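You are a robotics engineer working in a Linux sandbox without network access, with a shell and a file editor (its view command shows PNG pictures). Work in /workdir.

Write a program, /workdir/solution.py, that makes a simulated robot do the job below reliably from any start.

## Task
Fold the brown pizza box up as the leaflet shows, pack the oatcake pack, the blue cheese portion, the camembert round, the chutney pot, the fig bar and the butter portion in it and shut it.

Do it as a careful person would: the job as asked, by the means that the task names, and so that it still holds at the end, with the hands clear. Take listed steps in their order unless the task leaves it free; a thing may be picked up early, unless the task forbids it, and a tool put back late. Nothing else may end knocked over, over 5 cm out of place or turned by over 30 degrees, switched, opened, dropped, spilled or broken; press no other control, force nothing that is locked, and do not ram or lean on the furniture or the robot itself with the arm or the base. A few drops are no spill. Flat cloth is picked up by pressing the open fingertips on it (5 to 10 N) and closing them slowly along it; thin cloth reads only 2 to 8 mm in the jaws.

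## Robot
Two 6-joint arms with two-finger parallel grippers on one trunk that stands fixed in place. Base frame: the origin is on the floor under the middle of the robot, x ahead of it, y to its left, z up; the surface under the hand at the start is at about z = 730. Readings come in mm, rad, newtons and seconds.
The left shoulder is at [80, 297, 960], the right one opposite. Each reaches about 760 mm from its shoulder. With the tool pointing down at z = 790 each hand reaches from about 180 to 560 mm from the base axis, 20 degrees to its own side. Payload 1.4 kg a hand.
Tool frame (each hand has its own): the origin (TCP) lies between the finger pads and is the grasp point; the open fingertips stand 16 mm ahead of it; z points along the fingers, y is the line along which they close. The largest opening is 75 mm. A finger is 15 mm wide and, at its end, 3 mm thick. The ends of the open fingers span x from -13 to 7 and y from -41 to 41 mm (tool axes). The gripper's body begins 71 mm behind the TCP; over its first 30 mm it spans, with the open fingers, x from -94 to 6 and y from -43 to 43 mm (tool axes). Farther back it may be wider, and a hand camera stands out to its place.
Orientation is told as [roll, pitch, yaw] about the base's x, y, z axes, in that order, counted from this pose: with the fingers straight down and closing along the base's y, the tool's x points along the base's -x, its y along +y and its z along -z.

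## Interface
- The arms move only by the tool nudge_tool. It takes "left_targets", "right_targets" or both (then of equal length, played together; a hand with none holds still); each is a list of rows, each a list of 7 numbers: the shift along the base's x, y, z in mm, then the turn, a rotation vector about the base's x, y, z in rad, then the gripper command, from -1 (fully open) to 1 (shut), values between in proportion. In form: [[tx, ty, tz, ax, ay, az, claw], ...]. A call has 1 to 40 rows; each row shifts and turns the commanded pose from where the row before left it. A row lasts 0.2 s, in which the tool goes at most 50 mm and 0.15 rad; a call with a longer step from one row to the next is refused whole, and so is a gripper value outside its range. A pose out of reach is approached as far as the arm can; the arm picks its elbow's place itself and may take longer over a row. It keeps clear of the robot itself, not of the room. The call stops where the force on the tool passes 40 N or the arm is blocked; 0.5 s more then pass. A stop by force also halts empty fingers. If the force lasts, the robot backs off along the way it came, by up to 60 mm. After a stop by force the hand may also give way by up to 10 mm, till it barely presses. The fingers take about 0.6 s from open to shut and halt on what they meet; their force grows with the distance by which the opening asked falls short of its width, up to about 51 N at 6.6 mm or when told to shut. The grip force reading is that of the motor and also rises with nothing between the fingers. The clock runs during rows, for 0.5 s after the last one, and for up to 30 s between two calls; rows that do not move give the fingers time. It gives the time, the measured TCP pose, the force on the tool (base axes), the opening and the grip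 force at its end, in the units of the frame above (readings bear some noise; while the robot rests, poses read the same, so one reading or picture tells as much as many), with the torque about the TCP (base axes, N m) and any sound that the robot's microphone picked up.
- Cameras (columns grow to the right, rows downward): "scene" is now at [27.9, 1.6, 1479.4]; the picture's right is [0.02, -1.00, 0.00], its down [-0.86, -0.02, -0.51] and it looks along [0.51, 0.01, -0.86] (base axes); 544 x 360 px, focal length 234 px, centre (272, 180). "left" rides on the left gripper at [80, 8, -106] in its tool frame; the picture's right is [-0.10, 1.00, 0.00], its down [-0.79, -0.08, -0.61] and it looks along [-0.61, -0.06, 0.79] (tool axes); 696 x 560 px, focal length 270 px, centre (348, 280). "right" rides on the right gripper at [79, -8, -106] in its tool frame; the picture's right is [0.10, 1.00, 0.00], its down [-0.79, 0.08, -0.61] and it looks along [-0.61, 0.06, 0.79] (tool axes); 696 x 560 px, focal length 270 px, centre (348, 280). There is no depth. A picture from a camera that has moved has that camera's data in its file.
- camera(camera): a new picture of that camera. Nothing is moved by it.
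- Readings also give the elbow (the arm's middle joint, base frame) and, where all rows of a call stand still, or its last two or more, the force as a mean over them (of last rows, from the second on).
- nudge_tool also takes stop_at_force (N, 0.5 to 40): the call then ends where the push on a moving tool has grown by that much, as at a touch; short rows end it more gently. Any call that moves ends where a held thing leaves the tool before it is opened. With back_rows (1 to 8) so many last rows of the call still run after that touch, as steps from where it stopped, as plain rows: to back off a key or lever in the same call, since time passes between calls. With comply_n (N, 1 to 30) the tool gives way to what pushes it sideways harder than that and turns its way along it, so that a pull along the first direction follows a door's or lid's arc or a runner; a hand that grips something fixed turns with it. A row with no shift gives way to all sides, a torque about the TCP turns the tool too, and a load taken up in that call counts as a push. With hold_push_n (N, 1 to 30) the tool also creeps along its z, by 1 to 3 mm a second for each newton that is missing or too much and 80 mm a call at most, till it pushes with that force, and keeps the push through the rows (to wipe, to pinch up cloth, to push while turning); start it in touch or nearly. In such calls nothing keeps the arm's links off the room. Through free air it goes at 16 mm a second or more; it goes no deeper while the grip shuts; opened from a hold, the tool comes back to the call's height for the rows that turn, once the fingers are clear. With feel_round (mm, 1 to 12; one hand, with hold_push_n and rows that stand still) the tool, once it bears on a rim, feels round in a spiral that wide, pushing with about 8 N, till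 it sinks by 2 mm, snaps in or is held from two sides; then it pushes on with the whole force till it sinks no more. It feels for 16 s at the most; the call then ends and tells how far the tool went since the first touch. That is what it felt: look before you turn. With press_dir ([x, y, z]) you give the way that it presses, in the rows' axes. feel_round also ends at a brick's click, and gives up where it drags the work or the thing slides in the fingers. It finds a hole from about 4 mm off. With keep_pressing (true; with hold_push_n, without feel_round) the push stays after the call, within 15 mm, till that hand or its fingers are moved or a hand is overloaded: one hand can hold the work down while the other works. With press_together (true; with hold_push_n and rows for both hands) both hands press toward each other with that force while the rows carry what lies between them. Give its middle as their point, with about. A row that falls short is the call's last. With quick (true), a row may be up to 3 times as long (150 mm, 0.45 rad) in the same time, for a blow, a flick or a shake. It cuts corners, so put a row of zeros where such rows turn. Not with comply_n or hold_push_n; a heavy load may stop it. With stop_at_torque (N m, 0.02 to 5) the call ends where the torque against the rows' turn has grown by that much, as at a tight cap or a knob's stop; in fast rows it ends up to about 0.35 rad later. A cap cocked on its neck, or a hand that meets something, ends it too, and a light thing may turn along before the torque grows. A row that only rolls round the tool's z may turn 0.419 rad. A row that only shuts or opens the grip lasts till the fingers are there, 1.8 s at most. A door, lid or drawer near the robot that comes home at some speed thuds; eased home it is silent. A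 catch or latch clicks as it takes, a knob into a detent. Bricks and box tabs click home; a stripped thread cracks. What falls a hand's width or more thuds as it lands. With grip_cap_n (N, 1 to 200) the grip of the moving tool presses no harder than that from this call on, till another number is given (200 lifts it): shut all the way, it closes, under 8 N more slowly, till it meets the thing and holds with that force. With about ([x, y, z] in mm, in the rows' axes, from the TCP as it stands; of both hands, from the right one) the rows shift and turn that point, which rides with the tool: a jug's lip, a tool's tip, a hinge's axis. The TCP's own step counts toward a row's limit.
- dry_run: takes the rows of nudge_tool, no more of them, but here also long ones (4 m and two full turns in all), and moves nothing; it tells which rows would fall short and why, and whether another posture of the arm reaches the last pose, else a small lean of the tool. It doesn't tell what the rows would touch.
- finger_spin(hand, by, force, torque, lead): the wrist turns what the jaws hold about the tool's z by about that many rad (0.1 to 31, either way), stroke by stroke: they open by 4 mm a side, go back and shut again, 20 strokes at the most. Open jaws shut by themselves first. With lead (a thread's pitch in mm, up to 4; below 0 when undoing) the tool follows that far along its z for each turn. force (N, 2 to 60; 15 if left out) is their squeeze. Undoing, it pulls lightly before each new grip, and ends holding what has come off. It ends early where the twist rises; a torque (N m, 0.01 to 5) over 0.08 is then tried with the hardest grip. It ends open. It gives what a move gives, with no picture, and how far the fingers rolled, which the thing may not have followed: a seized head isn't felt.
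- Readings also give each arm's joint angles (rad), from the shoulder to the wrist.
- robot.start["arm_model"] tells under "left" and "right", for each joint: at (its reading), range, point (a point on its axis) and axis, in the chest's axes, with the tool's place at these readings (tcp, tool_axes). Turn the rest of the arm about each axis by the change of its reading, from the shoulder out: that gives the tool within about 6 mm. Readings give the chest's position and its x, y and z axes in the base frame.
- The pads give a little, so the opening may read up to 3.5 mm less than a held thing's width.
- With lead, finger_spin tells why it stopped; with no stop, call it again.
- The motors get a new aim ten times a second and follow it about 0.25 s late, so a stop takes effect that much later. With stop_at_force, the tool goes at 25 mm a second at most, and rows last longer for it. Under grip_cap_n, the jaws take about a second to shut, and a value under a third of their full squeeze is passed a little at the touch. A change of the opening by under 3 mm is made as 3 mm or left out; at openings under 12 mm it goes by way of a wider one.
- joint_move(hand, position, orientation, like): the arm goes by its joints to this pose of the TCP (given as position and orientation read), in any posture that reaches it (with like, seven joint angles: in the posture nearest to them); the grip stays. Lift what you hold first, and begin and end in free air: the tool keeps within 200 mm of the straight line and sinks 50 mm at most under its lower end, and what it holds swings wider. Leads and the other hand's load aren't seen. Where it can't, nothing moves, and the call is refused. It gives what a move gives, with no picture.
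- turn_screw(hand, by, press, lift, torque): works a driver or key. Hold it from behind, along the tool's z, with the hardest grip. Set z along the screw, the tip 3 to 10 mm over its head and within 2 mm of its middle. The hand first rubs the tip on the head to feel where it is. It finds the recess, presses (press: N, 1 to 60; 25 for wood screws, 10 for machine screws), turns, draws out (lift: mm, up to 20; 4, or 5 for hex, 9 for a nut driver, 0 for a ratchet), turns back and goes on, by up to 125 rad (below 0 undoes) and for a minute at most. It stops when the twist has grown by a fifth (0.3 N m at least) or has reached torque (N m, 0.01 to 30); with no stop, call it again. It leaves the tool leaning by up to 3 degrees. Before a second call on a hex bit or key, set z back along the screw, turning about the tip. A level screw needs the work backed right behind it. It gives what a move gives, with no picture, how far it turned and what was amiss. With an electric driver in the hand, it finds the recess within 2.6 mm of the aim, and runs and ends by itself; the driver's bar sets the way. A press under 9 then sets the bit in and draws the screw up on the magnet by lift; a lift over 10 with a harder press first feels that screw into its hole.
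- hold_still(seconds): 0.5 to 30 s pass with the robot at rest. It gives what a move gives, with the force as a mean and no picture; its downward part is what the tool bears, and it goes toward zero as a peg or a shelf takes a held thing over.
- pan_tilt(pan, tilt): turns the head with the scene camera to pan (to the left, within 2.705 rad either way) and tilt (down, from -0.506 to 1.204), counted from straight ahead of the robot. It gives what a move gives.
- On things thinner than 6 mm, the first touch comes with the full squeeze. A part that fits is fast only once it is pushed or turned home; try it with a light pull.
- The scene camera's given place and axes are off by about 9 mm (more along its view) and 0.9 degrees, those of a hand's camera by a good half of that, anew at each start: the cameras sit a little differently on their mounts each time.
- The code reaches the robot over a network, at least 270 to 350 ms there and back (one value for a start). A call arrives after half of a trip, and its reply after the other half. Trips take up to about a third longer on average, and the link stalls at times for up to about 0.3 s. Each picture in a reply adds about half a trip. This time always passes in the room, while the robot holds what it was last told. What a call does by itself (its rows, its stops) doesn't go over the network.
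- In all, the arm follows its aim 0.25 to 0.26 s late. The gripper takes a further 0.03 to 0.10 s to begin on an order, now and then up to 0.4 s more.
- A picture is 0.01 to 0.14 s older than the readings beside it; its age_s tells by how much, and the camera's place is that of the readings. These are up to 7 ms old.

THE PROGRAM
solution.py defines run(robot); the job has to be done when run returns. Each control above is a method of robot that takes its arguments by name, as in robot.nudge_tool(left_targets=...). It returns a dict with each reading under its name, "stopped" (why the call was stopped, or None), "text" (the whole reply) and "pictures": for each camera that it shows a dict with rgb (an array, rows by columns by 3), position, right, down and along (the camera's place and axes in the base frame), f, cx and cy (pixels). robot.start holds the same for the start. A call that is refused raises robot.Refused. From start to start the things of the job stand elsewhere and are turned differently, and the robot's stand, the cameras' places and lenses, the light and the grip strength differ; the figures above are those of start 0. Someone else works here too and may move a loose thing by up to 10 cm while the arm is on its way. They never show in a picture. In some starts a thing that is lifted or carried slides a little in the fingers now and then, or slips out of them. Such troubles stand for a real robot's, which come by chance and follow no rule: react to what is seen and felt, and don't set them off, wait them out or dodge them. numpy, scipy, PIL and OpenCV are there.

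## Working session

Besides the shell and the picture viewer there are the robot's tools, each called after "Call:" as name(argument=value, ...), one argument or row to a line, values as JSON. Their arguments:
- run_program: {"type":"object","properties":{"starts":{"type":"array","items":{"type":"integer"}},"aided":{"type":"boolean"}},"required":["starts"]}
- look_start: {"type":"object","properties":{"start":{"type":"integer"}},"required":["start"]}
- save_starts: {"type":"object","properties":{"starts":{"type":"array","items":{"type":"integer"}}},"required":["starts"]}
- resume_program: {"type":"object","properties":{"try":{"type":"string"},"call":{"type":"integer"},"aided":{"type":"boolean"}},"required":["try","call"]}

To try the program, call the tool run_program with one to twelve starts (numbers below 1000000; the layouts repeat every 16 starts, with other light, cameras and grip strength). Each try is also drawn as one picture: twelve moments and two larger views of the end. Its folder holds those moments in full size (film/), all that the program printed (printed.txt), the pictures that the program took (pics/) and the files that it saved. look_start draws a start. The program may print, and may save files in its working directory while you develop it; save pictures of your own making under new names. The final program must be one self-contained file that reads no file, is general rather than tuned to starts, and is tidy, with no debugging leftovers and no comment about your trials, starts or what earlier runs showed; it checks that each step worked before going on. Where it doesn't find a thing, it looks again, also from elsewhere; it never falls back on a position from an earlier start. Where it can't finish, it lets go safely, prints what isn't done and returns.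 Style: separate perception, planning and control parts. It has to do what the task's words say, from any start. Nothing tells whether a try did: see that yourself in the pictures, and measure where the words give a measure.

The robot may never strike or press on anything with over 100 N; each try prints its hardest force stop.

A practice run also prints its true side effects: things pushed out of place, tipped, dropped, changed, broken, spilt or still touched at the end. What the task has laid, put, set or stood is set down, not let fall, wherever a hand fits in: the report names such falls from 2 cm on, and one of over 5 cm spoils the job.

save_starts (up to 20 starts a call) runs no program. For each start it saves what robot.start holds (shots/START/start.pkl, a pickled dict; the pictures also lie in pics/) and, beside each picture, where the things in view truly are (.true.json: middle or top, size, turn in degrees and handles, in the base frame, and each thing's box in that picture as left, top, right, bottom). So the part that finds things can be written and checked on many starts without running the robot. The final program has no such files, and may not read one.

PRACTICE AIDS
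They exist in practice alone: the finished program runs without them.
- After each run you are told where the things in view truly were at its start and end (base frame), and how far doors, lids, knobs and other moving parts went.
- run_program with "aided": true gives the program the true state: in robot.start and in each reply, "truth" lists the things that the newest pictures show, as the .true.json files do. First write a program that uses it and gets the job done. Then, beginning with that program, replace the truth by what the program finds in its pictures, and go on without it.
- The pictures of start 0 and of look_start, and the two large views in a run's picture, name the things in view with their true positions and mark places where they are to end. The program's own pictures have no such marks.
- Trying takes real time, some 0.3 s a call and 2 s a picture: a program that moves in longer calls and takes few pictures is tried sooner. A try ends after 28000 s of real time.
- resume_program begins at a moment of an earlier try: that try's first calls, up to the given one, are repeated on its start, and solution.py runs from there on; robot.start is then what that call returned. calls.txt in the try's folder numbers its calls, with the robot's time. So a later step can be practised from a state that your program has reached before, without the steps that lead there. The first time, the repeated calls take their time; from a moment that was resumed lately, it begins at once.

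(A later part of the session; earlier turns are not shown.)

```bash
cd /workdir; sed -n 1,440p src/e_plan.py
```

```text
# ====================================================================================== planning

class Frame:
    """The box's axes at a place (x, y, yaw)."""

    def __init__(self, place):
        self.place, self.R = np.array(place, float), turn(UP, place[2])
        self.origin, self.X, self.Y = np.array([place[0], place[1], TABLE]), self.R[:, 0], self.R[:, 1]

    def at(self, x, y, z):
        return self.origin + self.R @ (x, y, z)

    def local(self, points):
        return (points - self.origin) @ self.R

    def front_tool(self, roll, lean):
        """Jaws across the front wall; the fingers point to the front by `roll`, away from the robot by `lean`."""
        along = (self.Y * sin(roll) - UP * cos(roll)) * cos(lean) + self.X * sin(lean)
        return tool_axes(along, self.Y * cos(roll) + UP * sin(roll))

    def on_lid(self, back, lid, x, along, height):
        """A point of the lid for these angles of back wall and lid, `height` off its inner face."""
        wall, top, normal = (np.array([0, -cos(a), sin(a)]) for a in (back, back + lid, back + lid + 90))
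        return self.at(*(np.array([x, -99.2, CARD / 2]) + 49 * wall + along * top + height * normal))

    def on_flap(self, lid, flap, x, along):
        """A point of the flap for these angles of lid and flap, with the back wall up."""
        return self.on_lid(89, lid, x, PANELS['lid'].length + along * cos(flap), along * sin(flap))


class Crease:
    """The spot where a crease of the lying blank is worked, and the finger that stands inside it."""

    SPOTS = {'near side': (-94, 0, -1), 'far side': (94, 0, 1), 'inner': (-16, 151.5, -1), 'flap': (-25, -336.5, 1),
             'near wing': (-89.6, -257, -1), 'far wing': (89.6, -257, 1)}

    def __init__(self, name, place):
        frame, (x, y, self.finger) = Frame(place), self.SPOTS[name]
        self.name, self.length = name, PANELS[name].length
        self.point, self.out = frame.at(x, y, CARD), frame.R @ PANELS[name].out
        self.axis = cross(self.out, UP)

    def tool(self, roll, lean=0):
        """Jaws across the crease, rolled the way that the panel folds."""
        return tool_axes(self.out * sin(roll) - UP * cos(roll), -self.finger * self.out) @ turn(EY, -lean)

    def astride(self, roll, height, aside=0):
        """Tool pose with the fingertips `height` up a panel that stands at 90 + roll degrees."""
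        R = self.tool(roll)
        return self.point - UP * CARD / 2 - height * R[:, 2] - aside * self.finger * R[:, 1], R

    def place_for(self, x, yaw):
        """The box's place that has this spot at x, and at its present y."""
        return np.r_[(x, self.point[1]) - (turn(UP, yaw) @ [*self.SPOTS[self.name][:2], 0])[:2], yaw]


class Site:
    """Places for the box that suit the arms' reach and keep clear of the table's edge, the tray and the back."""

    def __init__(self, edge, back, tray):
        self.edge = edge
        self.near_crease = max(edge - 4, 314)
        far_x, near_x = np.clip(back - 150, edge + 55, 405), max(edge + 100, 400)
        self.walls = np.array([far_x, min(-220, tray - 232), 0])
        self.front = np.array([near_x, min(-130, tray - 232), 0])
        lid_y = min(-90, tray - 135)
        self.rolled = np.array([near_x, max(self.front[1], min(lid_y, -130)), 0])
        skew = -8 if lid_y < -150 else 0
        self.near_wing = np.array([(max(edge + 8, 312) if edge > 265 else 326) + 89.6 - 4.4 * skew, lid_y, skew])
        self.far_wing = np.array([far_x, lid_y, skew])
        self.packing = np.array([max(edge + 95, 405), lid_y, 0])


def first(options, test):
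    for option in options:
        if test(option):
            return option
    raise Interrupted('out of reach')


class Bench:
    """What all steps share: looking, going about, moving the box and trying again."""

    PARK = {'left': (np.array([300, 370, 930.0]), upright(0)), 'right': (np.array([270, -560, 930.0]), upright(-30))}

    def __init__(self, robot):
        self.body = Body(robot)
        self.left, self.right = self.body.hands
        self.belief = Belief({hand.name: hand.nominal for hand in self.body.hands})
        self.foods, self.site, self.doubts, self.located, self.carried = foods(), None, {}, False, None
        for hand in self.body.hands:
            if hand.name in robot.start['pictures']:
                self.belief.check_mount(self.body.shoot(hand, robot.start['pictures'][hand.name]))
        self.calibrate()

    @property
    def frame(self):
        return Frame(self.belief.place)

    def calibrate(self):
        for hand in self.body.hands:
            hand.calibrate(*self.belief.true_arm(hand.name))

    def persist(self, step, tries):
        """Repeat a step till it reports that it is done; after a mishap, free the hands first."""
        mishap = False
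        for _ in range(tries):
            try:
                if mishap:
                    self.free_hands()
                mishap = False
                if step():
                    return True
            except (Interrupted, ValueError):
                mishap = True
        return False

    def free_hands(self):
        for hand in self.body.hands:
            hand.cancel()
        for hand in self.body.hands:
            if hand.aim.squeeze or hand.tip()[0][2] < TABLE + 150:
                self.body.withdraw(hand)
        self.belief.loosen(10, 3)
        self.park(self.left)

    def travel(self, hand, point, R, width=None, finger=0):
        if hand.adrift and not hand.rows and hand.tip()[0][2] > TABLE + HOVER - 20:
            self.body.regain(hand)
        turns, shifts = panel_poses(self.belief.place, self.belief.angles)
        box = np.einsum('nij,nj->ni', turns[EDGE_PANEL], EDGE_POINT) + shifts[EDGE_PANEL]
        box = box[(box[:, 2] > TABLE + 30) & self.located]
        hand.travel(point, R, width, finger, np.r_[np.c_[box, np.full(len(box), 2)], self.body.other(hand).spheres()])

    def hover(self, hand, point, heading):
        for veer in (0, -25, 25, -50, 50, -75):
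            with suppress(Interrupted):
                return self.travel(hand, point, hand.leaned(point, upright(heading + veer)), None if hand.aim.squeeze else 60)
        raise Interrupted('out of reach')

    def front_pose(self, hand, points, roll, least=6):
        """Jaws across the front wall, leaning no more than it takes to reach all the points."""
        frame = self.frame
        return frame.front_tool(roll, first(range(least, 70, 2), lambda a: all(hand.reaches(p, frame.front_tool(roll, a - 2)) for p in points)))

    def park(self, hand):
        if norm(hand.aimed_tip()[0] - self.PARK[hand.name][0]) > 30:
            self.travel(hand, *self.PARK[hand.name])
            self.body.play()

    def stand_clear(self):
        self.free_hands()
        self.park(self.right)
        return True

    def expect(self, name, angle, low=None, high=None):
        """Note what a crease should be at now; with a range, it is sought there at the next inspection."""
        self.belief.set_angle(name, angle, 3)
        self.doubts.pop(name, None)
        if low is not None:
            self.doubts[name] = (low, high)

    def look(self, hand, measure=()):
        """Update the belief from where the hand is, and seek the named creases. Gives the shot, or None."""
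        shot = self.body.shoot(hand)
        self.belief.check_mount(shot)
        unknown = {name: self.doubts[name] for name in measure if name in self.doubts}
        if not self.belief.track(shot, unknown, [name for name in self.doubts if name not in unknown]):
            return None
        self.doubts = {name: span for name, span in self.doubts.items() if name not in unknown}
        self.calibrate()
        return shot

    def inspect(self, hand, spot, heading, measure=()):
        """Look at the box with the fingertips at a spot of its frame; search for it if it isn't there."""
        for _ in range(2):
            point = self.frame.at(*spot)
            self.hover(hand, np.maximum(point, (250, -999, 0)), self.belief.place[2] + heading)
            shot = self.look(hand, measure)
            if shot:
                return shot
            self.search()
        raise Interrupted('box not recognised')

    def confirm(self, hand):
        """Look from where the hand is, before it acts."""
        if not self.look(hand):
            self.free_hands()
            self.search()
            raise Interrupted('box not where expected')

    def search(self):
        """Find the box from high up, wherever it lies on the table."""
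        self.park(self.left)
        for x, y, heading in ((380, -270, 0), (370, -170, 10), (340, -380, 15)):
            self.hover(self.right, np.array([x, y, 985.0]), heading)
            shot = self.body.shoot(self.right)
            if self.belief.find(shot, np.arange(280, 640, 8.0), np.arange(-420, 40, 8.0), np.arange(-45, 40, 3.0), self.doubts):
                self.located = True
                self.calibrate()
                return shot
        raise Interrupted('box not found')

    def seek_foods(self, shot, wanted, spots, least=0.5):
        """Update the places of those foods that show near the spots; gives the others."""
        camera, missing = self.belief.camera(shot)[0], []
        for food in wanted:
            place, quality = food.seek(shot, camera, spots)
            if quality > least:
                food.place = place
            else:
                missing.append(food)
        return missing

    def food_shot(self, hand):
        shot = self.body.shoot(hand)
        shot.mask_robot(*self.belief.camera(shot)[:2])
        return shot

    def scout(self, wanted):
        """Look for foods over the tray's side of the table, from one place after another."""
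        for x, y, heading in ((370, 130, -20), (420, 210, -10), (330, 20, -20), (300, 200, 10), (420, 60, -60)):
            if wanted:
                self.hover(self.left, np.array([x, y, 930.0]), heading)
                wanted = self.seek_foods(self.food_shot(self.left), wanted, spots_around((460, 130), 250))
        return wanted

    def survey(self):
        """Find box, foods and table edge; the views from all sides also calibrate the arms."""
        shots = [self.search(), self.inspect(self.right, (-20, -150, 115), 70)]
        self.hover(self.left, np.array([370, 130, 945.0]), -20)
        shots += [self.inspect(self.right, (-30, -90, 95), -30), self.look(self.left) or self.food_shot(self.left)]
        missing = self.scout(self.seek_foods(shots[-1], self.foods, spots_around((460, 130), 250)))
        places = np.array([food.place[:2] for food in self.foods if food not in missing], 'f4')
        if len(places) < 4:
            return False
        centre, size, angle = cv2.minAreaRect(places)
        tray = cv2.boxPoints((centre, np.add(size, 100), angle))[:, 1].min()
        turns, shifts = panel_poses(self.belief.place, self.belief.angles)
        blank = EDGE_POINT @ turns[0].T + shifts[0]
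        edge = table_edge([(shot, self.belief.camera(shot)[0]) for shot in shots])
        self.site = Site(edge, blank[:, 0].max(), max(tray, blank[:, 1].max()))
        self.park(self.left)
        return True

    def drag(self, shift):
        """Slide the flat blank under a fingertip."""
        hand, start = self.right, self.frame.at(-35, -55, CARD)
        end = start + 1.1 * shift
        facing = upright(hand.bearing(start))
        R, last = hand.leaned(start + 3 * UP, hand.leaned(start + HOVER * UP, facing)), hand.leaned(end, facing)
        self.travel(hand, start + HOVER * UP, R, 12)
        hand.go(start + 6 * UP, speed=90)
        hand.go(start, force=-9 * UP)
        hand.go(start + 4 * unit(shift), force=3.5 * unit(shift) - 9 * UP)
        hand.go(end, last, force=3.5 * unit(shift) - 9 * UP, speed=50)
        hand.rest(1)
        hand.go()
        hand.go(end + HOVER * UP, hand.leaned(end + HOVER * UP, last))
        self.body.play()
        self.belief.place[:2] += shift[:2]
        self.belief.loosen(6 + 0.15 * norm(shift), 3)

    def grip_side(self, name, y, roll, lean=0):
        """Take a standing side wall by its faces."""
        hand, crease = self.right, Crease(name, self.belief.place)
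        point = crease.point + y * self.frame.Y + 20 * UP
        lean = first(range(lean, -20, -3), lambda a: all(hand.reaches(point + z * UP, crease.tool(roll, a), 0, 50) for z in (0, 52)))
        self.travel(hand, point + 52 * UP + 3 * crease.out, crease.tool(roll, lean), 50)
        hand.go(point + 3 * crease.out, speed=80)
        hand.go(point, width=3, squeeze=SHUT)
        hand.rest(4)
        self.body.play(cap=200)
        if not hand.holds(1, 10):
            raise Interrupted('missed the side wall')
        self.expect(name, 89)

    def shift(self, hands, end, start=None):
        """Carry the held box over the table to another place."""
        start = self.frame if start is None else Frame(start)
        way = end - start.place
        count = int(norm(way * [1, 1, 5]) / 20) + 1
        for hand in hands:
            (point, R), force = hand.aimed_tip(hand.aim.finger), hand.aim.force
            for share in np.arange(1, count + 1) / count:
                frame = Frame(start.place + way * share)
                hand.go(frame.at(*start.local(point)), frame.R @ start.R.T @ R, force=force, speed=200)
            hand.rest(1)
        self.belief.place[:] = end
        self.belief.loosen(4, 1 + 0.15 * abs(way[2]))

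    def let_go(self, hand, width=40):
        hand.go()
        hand.go(width=width)
        hand.rest(1)
        point, R = hand.aimed_tip(hand.aim.finger)
        point = np.r_[point[:2], max(TABLE + HOVER + 4, point[2] + 20)]
        hand.go(point, hand.leaned(point, R))
        self.body.play(cap=200)

    def leeway(self, place, slack):
        """Twice the slack for a place to which the box has been carried already."""
        return np.multiply(slack, 2 if np.array_equal(place, self.carried) else 1)

    def astray(self, place, slack=(18, 30, 7)):
        return (abs(self.belief.place - place) > self.leeway(place, slack)).any()

    def carry(self, place):
        """Move the box by its near side wall."""
        self.grip_side('near side', 20, -1)
        self.shift([self.right], place)
        self.let_go(self.right)
        self.carried = place
        self.expect('near side', 84)


class Folder:
    """Folds the blank as the leaflet shows."""

    PINCHES = [(17, 6, 0.3), (21, 6, 0.1), (14, 4, 0.3)]    # squeeze, inward pull and share of the push, try by try

    # The inner fingertip's marks for the front strip: y, z, roll, width, and push along y and z. The front wall is
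    # raised by its own face. Then the fingertip presses close beside the narrow rim, so that the rim folds over the
    # ears before the inner wall comes down.
    UNDER_STRIP = [(217, 40, -42, 0, 0, 0), (213, 7, -42, 0, 0, 0), (170, 8, -44, 0, -1.5, 0)]
    FRONT_UP = [(143, 22, -50, 0, -2.5, 3), (126, 36, -54, 0, -4, 2), (102, 40, -55, 0, -5, -1.5)]
    OVER_RIM = [(100, 58, -55, 24, -5, 1.5), (92, 68, -55, 42, -5, 0.5), (80, 72, -55, 50, -5.5, -1), (72, 66, -56, 52, -5, -2.5)]
    RIM_DOWN = [(91, 62, -65, 22, -4, -3), (89, 58, -62, 22, -4, -8), (87, 54, -56, 33, -7, -11), (84, 48, -48, 32, -7, -14),
                (81, 38, -30, 26, -4, -15), (78, 22, -4, 23, -2, -7)]
    STROKES = [(2, 12, 19), (2, 10, 18), (4, 14, 22), (0, 8, 16), (4, 10, 18), (2, 15, 23)]    # roll, grip and push for the tabs

    # The right fingertip's marks on the lid: angles of back wall and lid, distance from the crease, push forward and down.
    LOWERING = [(90, 36, 122, 1, 2), (90, 48, 105, 1, 2.5), (90, 58, 85, 0, 3), (90, 65, 66, -0.5, 3.8)]
    RIGHTING = [(62, 50, 48, 2, 1), (76, 54, 50, 3, 2), (90, 58, 54, 3, 3.5), (90, 65, 66, 1, 3.8)]

    def __init__(self, bench):
        self.bench, self.body, self.belief = bench, bench.body, bench.belief
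        self.left, self.right = bench.left, bench.right
        self.overfolds, self.lifts, self.just_lifted = dict.fromkeys(NAMES, 0), dict.fromkeys(NAMES, 0), None

    def measure(self, name):
        """The angle of a crease of the lying blank, seen from where its panel isn't edge on."""
        x, y, _ = Crease.SPOTS[name]
        outside = 20 if 'far' in name else 100 if 'near' not in name else 70 if self.belief.angle(name) < 60 else -60
        spot = np.array([x, y, HOVER + 6]) + outside * PANELS[name].out
        self.bench.inspect(self.right, spot, 0 if name in ('inner', 'flap') else 90, [name])
        return self.belief.angle(name)

    def land(self, crease, inset, roll, push, load, width):
        """Press the inner finger on the card beside a crease, the outer one beyond the panel's edge."""
        hand, point = self.right, crease.point - inset * crease.out
        self.bench.travel(hand, point + (HOVER - 5) * UP, crease.tool(roll), width, crease.finger)
        hand.go(point + 20 * UP, speed=80)
        hand.rest(1)
        self.body.settle(hand, cap=200)
        hand.go(point + 2 * UP, speed=35)
        hand.rest(1)
        hand.go(point, force=-push * UP, load=load * crease.finger)
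        self.body.play()
        self.belief.loosen(9, 2.5)

    def leave(self, crease, roll, width):
        hand = self.right
        point = hand.aimed_tip(crease.finger)[0]
        hand.go(point, crease.tool(roll), hand.width, 2, force=-6 * UP)
        hand.go(width=width, force=-6 * UP)
        hand.go(point + 5 * UP)
        hand.go(point + HOVER * UP, crease.tool(0))
        self.body.play(cap=200)

    def lift(self, crease, inset=18, top=24):
        """Pinch a flat panel's edge against the finger that pins the card, and roll it off the table."""
        hand, (cap, pull, load) = self.right, self.PINCHES[self.lifts[crease.name] % len(self.PINCHES)]
        self.lifts[crease.name] += 1
        self.bench.expect(crease.name, 12, 0, 40)
        self.land(crease, inset, -4, 21, load - 0.1, min(crease.length + inset + 10, 75))
        hand.go(width=crease.length + inset - 2, squeeze=8, force=-21 * UP - pull * crease.out, load=load * crease.finger)
        hand.rest(2)
        self.body.play(cap=cap)
        hand.go(R=crease.tool(8), width=hand.width, squeeze=25, force=-21 * UP - pull * crease.out, swing=0.14)
        hand.go(R=crease.tool(top), force=-19 * UP - 2 * crease.out, swing=0.25)
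        self.body.play()
        self.leave(crease, top - 12, 75)

    def roll_up(self, crease, angle, top=52, inset=8):
        """Hold a lifted panel between its edge and its crease, and roll it further."""
        hand, out = self.right, crease.out
        top = first(range(top, 20, -2), lambda roll: hand.reaches(crease.point, crease.tool(roll + 1), crease.finger, 45))
        width = inset + crease.length * cos(angle + 3) + 1.5 * sin(angle)
        self.bench.expect(crease.name, 28, 0, 48)
        self.land(crease, inset, -3, 19, 0.6 if angle < 15 else 1, min(width + 18, 75))
        hand.go(crease.point - (inset - 3) * out, width=width, squeeze=10, force=-19 * UP - 2 * out)
        hand.rest(3)
        self.body.play(cap=11)
        hand.go(R=crease.tool(0.4 * top), width=hand.width, squeeze=25, force=-18 * UP - out, moment=0.25 * crease.axis, swing=0.3)
        self.body.play(cap=14)
        hand.go(R=crease.tool(top), width=hand.width, squeeze=25, force=-15 * UP, moment=0.4 * crease.axis, swing=0.25)
        self.body.play(cap=17)
        self.leave(crease, top - 22, 68)

    def bend_over(self, crease, angle, top, work, end):
        """Take a half-raised panel by its faces and, with the box at `work`, bend it so far over that it
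        springs back to upright. The box is left at `end`."""
        hand, name, length = self.right, crease.name, crease.length
        roll = first(np.arange(max(-14, angle - 92), 12, 2), lambda r: all(hand.reaches(*crease.astride(r, h, 20)) for h in (10, 70)))
        gap = 90 + roll - angle
        inner, outer = -8 if angle < 60 else -18, max(length * sin(gap), 0) + 18
        low = max(outer * np.tan(rad(-roll)) + 1, 4)
        height = np.clip(length * (1 - cos(gap)) + low - 3, 10, length - 20)
        if angle > 60:
            low = height = length - 26
        point, R = crease.astride(roll, low, (inner + outer) / 2)
        self.bench.travel(hand, point + 64 * UP, R, outer - inner)
        hand.go(point + 40 * UP, speed=70)
        hand.rest(1)
        self.body.settle(hand, cap=200)
        self.bench.expect(name, angle, 0, 100)
        self.belief.loosen(8, 2)
        hand.go(point, speed=45)
        hand.go(force=-2 * UP)
        hand.go(*crease.astride(roll, height), 3, SHUT, force=-5 * UP, moment=0.4 * crease.axis, speed=70)
        hand.rest(5)
        self.body.play()
        if not hand.holds(1.2, 12):
            return self.bench.let_go(hand, 70)
        for r in (max(roll, 4), 13, 22):
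            hand.go(*crease.astride(r, height), force=-2 * UP, moment=0.4 * crease.axis)
        if work is not None:
            self.bench.shift([hand], work)
            crease = Crease(name, work)
        top = first(range(top, 20, -1), lambda r: hand.reaches(*crease.astride(r + 1, height)))
        for r in np.linspace(22, top, 7)[1:]:
            hand.go(*crease.astride(r, height), force=-6 * UP, moment=0.7 * crease.axis)
        self.body.wait(10)
        self.overfolds[name] += hand.holds(1.2, 12) and hand.tip()[1][:, 2] @ crease.out > sin(40)
        for r in np.linspace(top, 15, 7)[1:]:
            hand.go(*crease.astride(r, height), force=-UP * r / top * 3)
        self.bench.shift([hand], end)
```

```bash
cd /workdir; sed -n 441,860p src/e_plan.py
```

```text
        hand.go(*Crease(name, end).astride(4, height))
        self.bench.let_go(hand)
        self.bench.expect(name, 85, 55, 100)

    def work_on(self, name, top, work, end):
        """One pass on a flat panel, by how far it has got; True once it stands."""
        crease, angle = Crease(name, self.belief.place), self.belief.angle(name)
        lifted, self.just_lifted = self.just_lifted == name, None
        if lifted:
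            self.roll_up(crease, np.clip(angle, 8, 16))
        elif angle < 17:
            self.lift(crease)
            self.just_lifted = name
        elif angle < 23:
            self.roll_up(crease, angle)
        else:
            self.bend_over(crease, angle, top, work, end)

    def stands(self, name):
        return self.measure(name) > 70 and self.overfolds[name] > 0 or self.overfolds[name] > 2

    def near_side(self):
        name, site = 'near side', self.bench.site
        if self.stands(name):
            return True
        crease = Crease(name, self.belief.place)
        miss = site.near_crease + 10 - crease.point[0]
        if self.belief.angle(name) < 50 and not -22 < miss < 12:
            return self.bench.drag(np.array([miss, -8, 0]))
        work = np.array([max(site.edge + 40, 360), site.walls[1], 0])
        self.work_on(name, 56, work, site.walls)

    def far_side(self):
        if self.stands('far side'):
            return True
        if self.bench.astray(self.bench.site.walls, (22, 45, 12)):
            return self.bench.carry(self.bench.site.walls)
        self.work_on('far side', 58, None, self.bench.site.walls)

    def pin(self, spot, bearings):
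        """Press the blank down with a left fingertip, the hand slanting out of the right one's way."""
        hand, point = self.left, self.bench.frame.at(*spot, CARD)
        ways = [turn(UP, bearing) @ self.bench.frame.X for bearing in bearings]
        R = first((tool_axes(out * sin(slant) - UP * cos(slant), -out) for out in ways for slant in range(48, 70, 3)),
                  lambda R: all(hand.reaches(point + p, R, 1, 26) for p in (10 * R[:, 2], HOVER * UP)))
        self.bench.travel(hand, point + HOVER * UP, R, 26, 1)
        hand.go(point + 3 * UP, speed=90)
        hand.rest(1)
        hand.go(point, force=-8 * UP)
        self.body.play(slack=25)

    def turn_ear(self, name):
        """Take an ear from above and turn it in about its crease, far past square."""
        hand, frame = self.right, self.bench.frame
        sx, sy = np.sign(PANELS[name].outline.mean(0)[:2])
        found = self.belief.angle(name)

        def pose(lean, angle, rise=0):
            axis = UP * cos(lean) + sx * frame.X * sin(lean)
            ear = turn(axis, sx * sy * angle) @ (sy * frame.Y)
            return frame.at(94 * sx, 95.5 * sy, CARD / 2) + 22 * axis + 42 * ear + rise * UP, tool_axes(-axis, cross(sx * ear, axis))

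        lean = first(np.arange(4 if sx < 0 else 0, -12, -2), lambda a: all(hand.reaches(*pose(a, *p)) for p in ((40, 0), (85, 50))))
        start = first(found + np.arange(0, 20, 2), lambda a: all(hand.reaches(*pose(lean, a, z)) for z in (0, 50)))
        top = first(range(150, 110, -3), lambda a: hand.reaches(*pose(lean, a)))
        self.bench.travel(hand, *pose(lean, start, 50), 45 + 1.5 * (start - found))
        hand.go(*pose(lean, start), speed=80)
        hand.go(width=3, squeeze=10)
        hand.rest(3)
        self.body.play(cap=18)
        self.bench.expect(name, found, -15, 100)
        self.belief.loosen(3, 1)
        if not hand.holds(1, 10):
            return self.bench.let_go(hand, 45)
        for angle in np.arange(top, start, -7.5)[::-1]:
            hand.go(*pose(lean, angle), moment=-0.15 * sx * sy * pose(lean, 0)[1][:, 2], swing=0.7)
        self.body.wait(12 if sy > 0 else 2)
        for angle in np.arange(top, 84, -7.5)[1:]:
            hand.go(*pose(lean, angle), swing=0.7)
        hand.rest(1)
        self.body.play()
        held = hand.holds(1, 10)
        self.bench.let_go(hand, 28)
        self.bench.expect(name, *((86, 60, 100) if held else (found, -15, 100)))

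    def ears(self, side, spot, bearings):
        """Turn both ears of a side in, with the blank pinned at a spot."""
        bench, names = self.bench, (side + ' front ear', side + ' back ear')
        bench.inspect(self.right, (0, -60, HOVER + 20), 90, names[:1])
        if names[1] in bench.doubts:
            bench.inspect(self.right, (0, -30, HOVER + 20), -80, names)
        open_ears = [name for name in names if self.belief.angle(name) < 66]
        if not open_ears:
            return True
        if bench.astray(bench.site.walls):
            return bench.carry(bench.site.walls)
        bench.hover(self.right, bench.frame.at(0, -70, HOVER + 20), 90)
        self.pin(spot, bearings)
        for name in open_ears:
            bench.confirm(self.right)
            self.turn_ear(name)
        self.left.go()
        self.left.go(self.left.aimed_tip(1)[0] + HOVER * UP)
        bench.park(self.left)

    def near_ears(self):
        return self.ears('near', (70, 185), (-100, -90))

    def far_ears(self):
        site = self.bench.site
        return self.ears('far', (max(site.edge + 30 - site.walls[0], -60), 142), (-44, -52, -60, -68))

    def front_edge(self):
        """Raise the end of the front strip, so that a finger gets under it."""
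        angle = self.measure('inner') + self.belief.angle('rim')
        crease = Crease('inner', self.belief.place)
        if angle > 14:
            return True
        self.belief.set_angle('rim', 3, 3)
        if angle < 7:
            self.lift(crease, 14, 36)
        else:
            self.roll_up(crease, angle, 42, 9)

    def front_wall(self):
        """While the right hand holds the near side upright, roll the front strip over the ears and seat its tabs."""
        bench, hand, site = self.bench, self.left, self.bench.site
        bench.inspect(self.right, (-30, -20, HOVER + 10), 90)
        bench.grip_side('far side', -10, 6)
        bench.let_go(self.right, 30)
        self.belief.loosen(3, 1)
        bench.inspect(self.right, (-30, -20, HOVER + 10), 90)
        bench.grip_side('near side', -45, 0, 22)
        bench.shift([self.right], site.front)
        self.press_side()
        bench.travel(hand, bench.frame.at(-5, 225, HOVER), bench.frame.front_tool(-42, 8), 0, -1)
        bench.confirm(self.right)
        if 'front' not in bench.doubts:
            bench.confirm(hand)
        self.body.heard = ''
        bench.expect('front', 45, 0, 100)
        self.sweep(self.UNDER_STRIP, self.FRONT_UP)
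        if bench.astray(site.rolled, (99, 50, 99)):
            self.right.go(force=5 * bench.frame.Y - 3 * UP)
            self.body.play()
            bench.shift([self.right, hand], site.rolled)
            self.press_side()
            bench.look(self.right)
        self.sweep(self.OVER_RIM, self.RIM_DOWN)
        latched = self.seat_tabs()
        bench.let_go(hand, 36 if latched else 75)
        bench.park(hand)
        if latched:
            for name, angle in (('front', 90), ('rim', 86), ('inner', 94), ('near side', 89), ('far side', 89)):
                bench.expect(name, angle)
            self.right.go(moment=-0.25 * bench.frame.Y)
            bench.shift([self.right], site.near_wing)
        bench.let_go(self.right)
        return latched

    def press_side(self):
        frame = self.bench.frame
        self.right.go(force=2.5 * frame.Y - 14 * UP, moment=0.15 * frame.Y)

    def sweep(self, *paths):
        """Lead the inner left fingertip through the marks of these paths."""
        hand, frame = self.left, self.bench.frame
        for marks in paths:
            lean = first(range(6, 50, 2), lambda a: all(hand.reaches(frame.at(-5, y, z), frame.front_tool(roll, a - 2), -1, width + 15)
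                                                        for y, z, roll, width, *_ in marks))
            for y, z, roll, width, along, up in marks:
                hand.go(frame.at(-5, y, z), frame.front_tool(roll, lean), width, finger=-1, force=along * frame.Y + up * UP, speed=60)
                hand.rest(1)
                if y < 200:
                    self.body.play()

    def seat_tabs(self):
        """Squeeze the double wall flat at its foot, then ease the grip and stroke it down till both tabs have clicked."""
        hand, frame = self.left, self.bench.frame
        for stroke, (roll, cap, push) in enumerate(self.STROKES):
            R = self.bench.front_pose(hand, [frame.at(-5, 96, z) for z in (4, 32)], roll)
            try:
                if stroke:
                    hand.go(force=-2 * UP)
                    hand.go(width=36)
                    hand.rest(1)
                    hand.go(frame.at(-5, 96, 30), R, finger=0, speed=40)
                    hand.rest(1)
                hand.go(frame.at(-5, 76, 16), R, 40, finger=-1, speed=40)
                hand.rest(1)
                self.body.play(cap=200)
                hand.go(frame.at(-5, 96, 12), width=8, squeeze=SHUT, finger=0, force=-frame.Y - UP, speed=40)
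                hand.rest(6)
                self.body.play()
                hand.rest(2)
                hand.go(frame.at(-5, 96, 6), force=-frame.Y - push * UP, speed=40)
                hand.rest(4)
                self.body.play(cap=cap)
            except Interrupted:
                hand.cancel()
                self.press_side()
                self.body.play(cap=200)
            if self.body.heard.count('click') >= 2:
                return True
        return 'click' in self.body.heard

    def flap(self):
        site = self.bench.site
        if self.stands('flap'):
            return True
        if self.bench.astray(site.near_wing, (35, 60, 15)):
            return self.bench.carry(site.near_wing)
        self.work_on('flap', 52, None, site.near_wing)

    def near_wing(self):
        name, site = 'near wing', self.bench.site
        if self.stands(name):
            return True
        crease = Crease(name, self.belief.place)
        miss = abs(crease.point[0] - Crease(name, site.near_wing).point[0])
        if miss > self.bench.leeway(site.near_wing, 14) or not self.right.reaches(crease.point + HOVER * UP, crease.tool(-4), crease.finger, 75):
            return self.bench.carry(site.near_wing)
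        self.work_on(name, 61, crease.place_for(*((258, -10) if site.edge > 310 else (238, -3))), site.far_wing)

    def far_wing(self):
        site = self.bench.site
        if self.stands('far wing'):
            return True
        if self.bench.astray(site.far_wing, (22, 60, 12)):
            return self.bench.carry(site.far_wing)
        self.work_on('far wing', 60, None, site.packing)

    def hold_front(self):
        """Clamp the front wall with the left hand, keep the box off the tray, and press it on the table."""
        hand, bench = self.left, self.bench
        for arrived in (False, True):
            frame = bench.frame
            point = frame.at(-5, 95, 26)
            bench.travel(hand, point + 52 * UP, bench.front_pose(hand, (point, point + 55 * UP), -2), 45)
            if not arrived:
                bench.confirm(hand)
        hand.go(point, speed=80)
        hand.go(width=9, squeeze=SHUT)
        hand.rest(3)
        self.body.play(cap=200)
        if not hand.holds(5, 16):
            raise Interrupted('missed the front wall')
        excess = self.belief.place[1] - bench.site.packing[1]
        if excess > 12:
            hand.go(point - excess * frame.Y, force=-2 * frame.Y, speed=50)
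            hand.rest(2)
            self.body.play()
        felt = frame.local(hand.tip()[0])[1] - 95.7
        self.belief.place[:2] += felt * frame.Y[:2]
        self.belief.loosen(3, 1)
        hand.go(point + felt * frame.Y, force=-10 * UP)
        self.body.play()

    def back_wall(self):
        """Swing the lid up by its near wing, which folds the back wall; it then stands half open."""
        bench, hand = self.bench, self.right
        if 'back' in bench.doubts:
            bench.inspect(hand, (-150, -120, 150), 0, ['back'])
            if self.belief.angle('back') + self.belief.angle('lid') > 20:
                return True
        bench.inspect(hand, (0, -200, HOVER + 10), 90)
        if bench.astray(bench.site.packing, (25, 30, 9)):
            return bench.carry(bench.site.packing)
        self.hold_front()
        frame, start = bench.frame, self.belief.angle('back')

        def pose(angle, rise=0):
            """The wing pivots between the pads; late in the swing the hand rolls along, to keep clear of the flap."""
            pivot = frame.on_lid(0.95 * angle, 0.05 * angle, -91, 152, 29) + rise * UP
            tools = (turn(frame.X, roll) @ upright(frame.place[2] + 90) for roll in np.arange(min(10 - 0.15 * angle, 66 - angle), -30, -3))
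            R = first(tools, lambda R: hand.reaches(pivot + 10 * R[:, 2], R))
            return pivot + 10 * R[:, 2], R

        bench.travel(hand, *pose(start, 55), 40)
        hand.go(*pose(start), speed=70)
        hand.go(width=3, squeeze=20)
        hand.rest(4)
        self.body.play(cap=16)
        if not hand.holds(1, 10):
            raise Interrupted('missed the wing')
        bench.expect('back', 30, 0, 70)
        self.belief.set_angle('lid', 0, 3)
        for angle in np.linspace(start, 88, 15)[1:]:
            hand.go(*pose(angle))
        self.body.wait(12)
        for angle in np.linspace(88, 40, 9)[1:]:
            hand.go(*pose(angle))
        hand.go(width=26)
        hand.rest(2)
        hand.go(hand.aimed_tip()[0] + 60 * (frame.Y * sin(40) + UP * cos(40)))
        self.body.play(cap=200)
        bench.let_go(self.left)
        self.belief.loosen(5, 1.5)

    def push_lid(self, back, lid, along, forward, down):
        """Lead the right fingertip to a point of the lid's outside, for these angles of back wall and lid."""
        frame = self.bench.frame
        point = frame.on_lid(back, lid, -5, along, -4)
        R = self.bench.front_pose(self.right, [point], 62 - 0.48 * lid, 20)
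        self.right.go(point, R, force=forward * frame.Y - down * UP, speed=80 if lid < 20 else 45)

    def stand_lid_up(self):
        """With the box clamped, push the lid from behind till it leans forward a little."""
        bench, left, right = self.bench, self.left, self.right
        self.hold_front()
        frame, back, lid = bench.frame, self.belief.angle('back'), self.belief.angle('lid')
        _, y, z = frame.local(frame.on_lid(back, lid, 0, 188, 0))
        start = frame.at(-5, min(y - 40, -300), np.clip(z - 30, 50, 110))
        bench.travel(right, start, bench.front_pose(right, [start], 62, 20), 0)
        bench.expect('back', 55, 0, 95)
        for angle in np.linspace(back + lid + 8, 90, 5):
            self.push_lid(angle, 0, 140, 0.5, 0)
        self.body.play()
        left.go(force=-10 * UP, moment=0.3 * frame.X)
        self.push_lid(90, 10, 138, 1, 0.5)
        self.push_lid(90, 20, 132, 0.5, 1.5)
        right.rest(2)
        self.body.play()
        left.go()
        left.go(width=30)
        left.rest(2)
        left.go(frame.at(-5, 96, 58), speed=80)
        left.go(frame.at(-5, 100, 80), bench.front_pose(left, [frame.at(-5, 100, 80)], -18))

    def back_stop(self):
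        """Set the left fingertips against the front wall, and note where they feel it."""
        hand, frame = self.left, self.bench.frame
        R = self.bench.front_pose(hand, [frame.at(0, y, z) for y in (75, 135) for z in (38, 110)], -60)
        if self.belief.angle('lid') > 25:
            self.bench.travel(hand, frame.at(0, 135, 85), R, 0)
        hand.go(frame.at(0, 135, 75), R, 0)
        hand.go(frame.at(0, 128, 38), speed=80)
        hand.go(frame.at(0, 103, 38), force=-frame.Y - 0.5 * UP, speed=40)
        hand.rest(2)
        self.body.play()

    def lower_lid(self, marks):
        """Press the lid down till the wings are in; the left hand then leaves the front wall."""
        frame = self.bench.frame
        for back, lid, *push in marks:
            self.push_lid(back, lid, *push)
            self.right.rest(2)
            self.body.play()
            if lid > 55 and (self.right.tip()[0] - self.right.aimed_tip()[0])[2] > 12:
                raise Interrupted('a wing is caught')
        self.belief.place[:2] += np.clip(frame.local(self.left.tip()[0])[1] - 103, -3, 15) * frame.Y[:2]
        self.left.go(self.bench.frame.at(0, 130, 42))
        self.left.go(self.bench.frame.at(0, 135, 90))
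        self.left.rest(2)

    def lid_angle(self):
        """How far the half-shut lid is down: roughly by the right fingertip, finely by the flap's lower edge."""
        frame, shot = self.bench.frame, self.body.shoot(self.left)
        _, y, z = frame.local(self.right.tip()[0])
        felt = 93.5 - deg(np.arctan2(z - 50.5, y + 99.2))
        angles = np.arange(min(felt, 70) - 10, 77, 0.25)
        lines = np.array([[frame.on_flap(lid, 82, x, PANELS['flap'].length) for x in range(-68, -20, 3)] for lid in angles])
        index, strength = lower_edge(shot, self.belief.camera(shot)[0], lines)
        return angles[index] if strength > 0.2 else min(felt, 76)

    def tuck_flap(self, lid):
        """Press the flap inward with the left fingertips, and lead it down behind the front wall with both hands."""
        hand, frame = self.left, self.bench.frame
        push, spot = -5 * frame.Y - 2 * UP, frame.on_flap(lid, 82, 0, 27)
        hand.go(spot + 25 * frame.Y, speed=60)
        hand.rest(1)
        self.body.settle(hand)
        hand.go(spot, speed=40)
        hand.rest(2)
        self.body.play()
        for share, angle in zip([0.3, 0.6] + [1] * 11, np.r_[lid, lid, lid, np.linspace(lid, 80, 10)]):
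            self.push_lid(90, angle, 62, 1.5 * share, 4 + 2.5 * share)
            hand.go(frame.on_flap(angle, 82 + 30 * share, 0, 26), force=share * push, speed=60)
        self.push_lid(90, 86, 58, 2, 11)
        self.right.rest(4)
        self.body.play()
        hand.go(frame.at(0, 125, 64), speed=50)
        self.right.rest(4)
        self.body.play()

    def shut(self):
        """Push the lid over from behind, lower its wings into the box, tuck the flap in and press the lid home."""
        bench, left, right = self.bench, self.left, self.right
        bench.park(right)
        again = self.belief.angle('lid') > 25
        if again:
            bench.inspect(left, (0, 120, 110), -60)
            start = bench.frame.on_lid(45, 45, -5, 50, -25)
            bench.travel(right, start, bench.front_pose(right, [start], 45, 20), 0)
        else:
            self.stand_lid_up()
        self.back_stop()
        self.belief.set_angle('lid', 50, 8)
        self.belief.loosen(6, 2)
        self.lower_lid(self.RIGHTING if again else self.LOWERING)
        lid = self.lid_angle()
        if lid < 61:
            self.push_lid(90, 69, 66, 0, 4.5)
            right.rest(3)
            lid = self.lid_angle()
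        self.tuck_flap(lid)
        self.push_lid(90, 90, 58, 3, 17)
        self.body.wait(15)
        frame = bench.frame
        right.go()
        right.go(right.aimed_tip()[0] + 90 * UP - 50 * frame.Y, speed=70)
        view = frame.at(0, 160, 130)
        left.go(view, bench.front_pose(left, [view], -45), 60)
        self.body.wait(5)
        shot = bench.food_shot(left)
        return not shows_food(shot, self.belief.camera(shot)[0], np.array([frame.at(*spot, 21) for spot in spots_around((0, 5), 88, 4)]))
```

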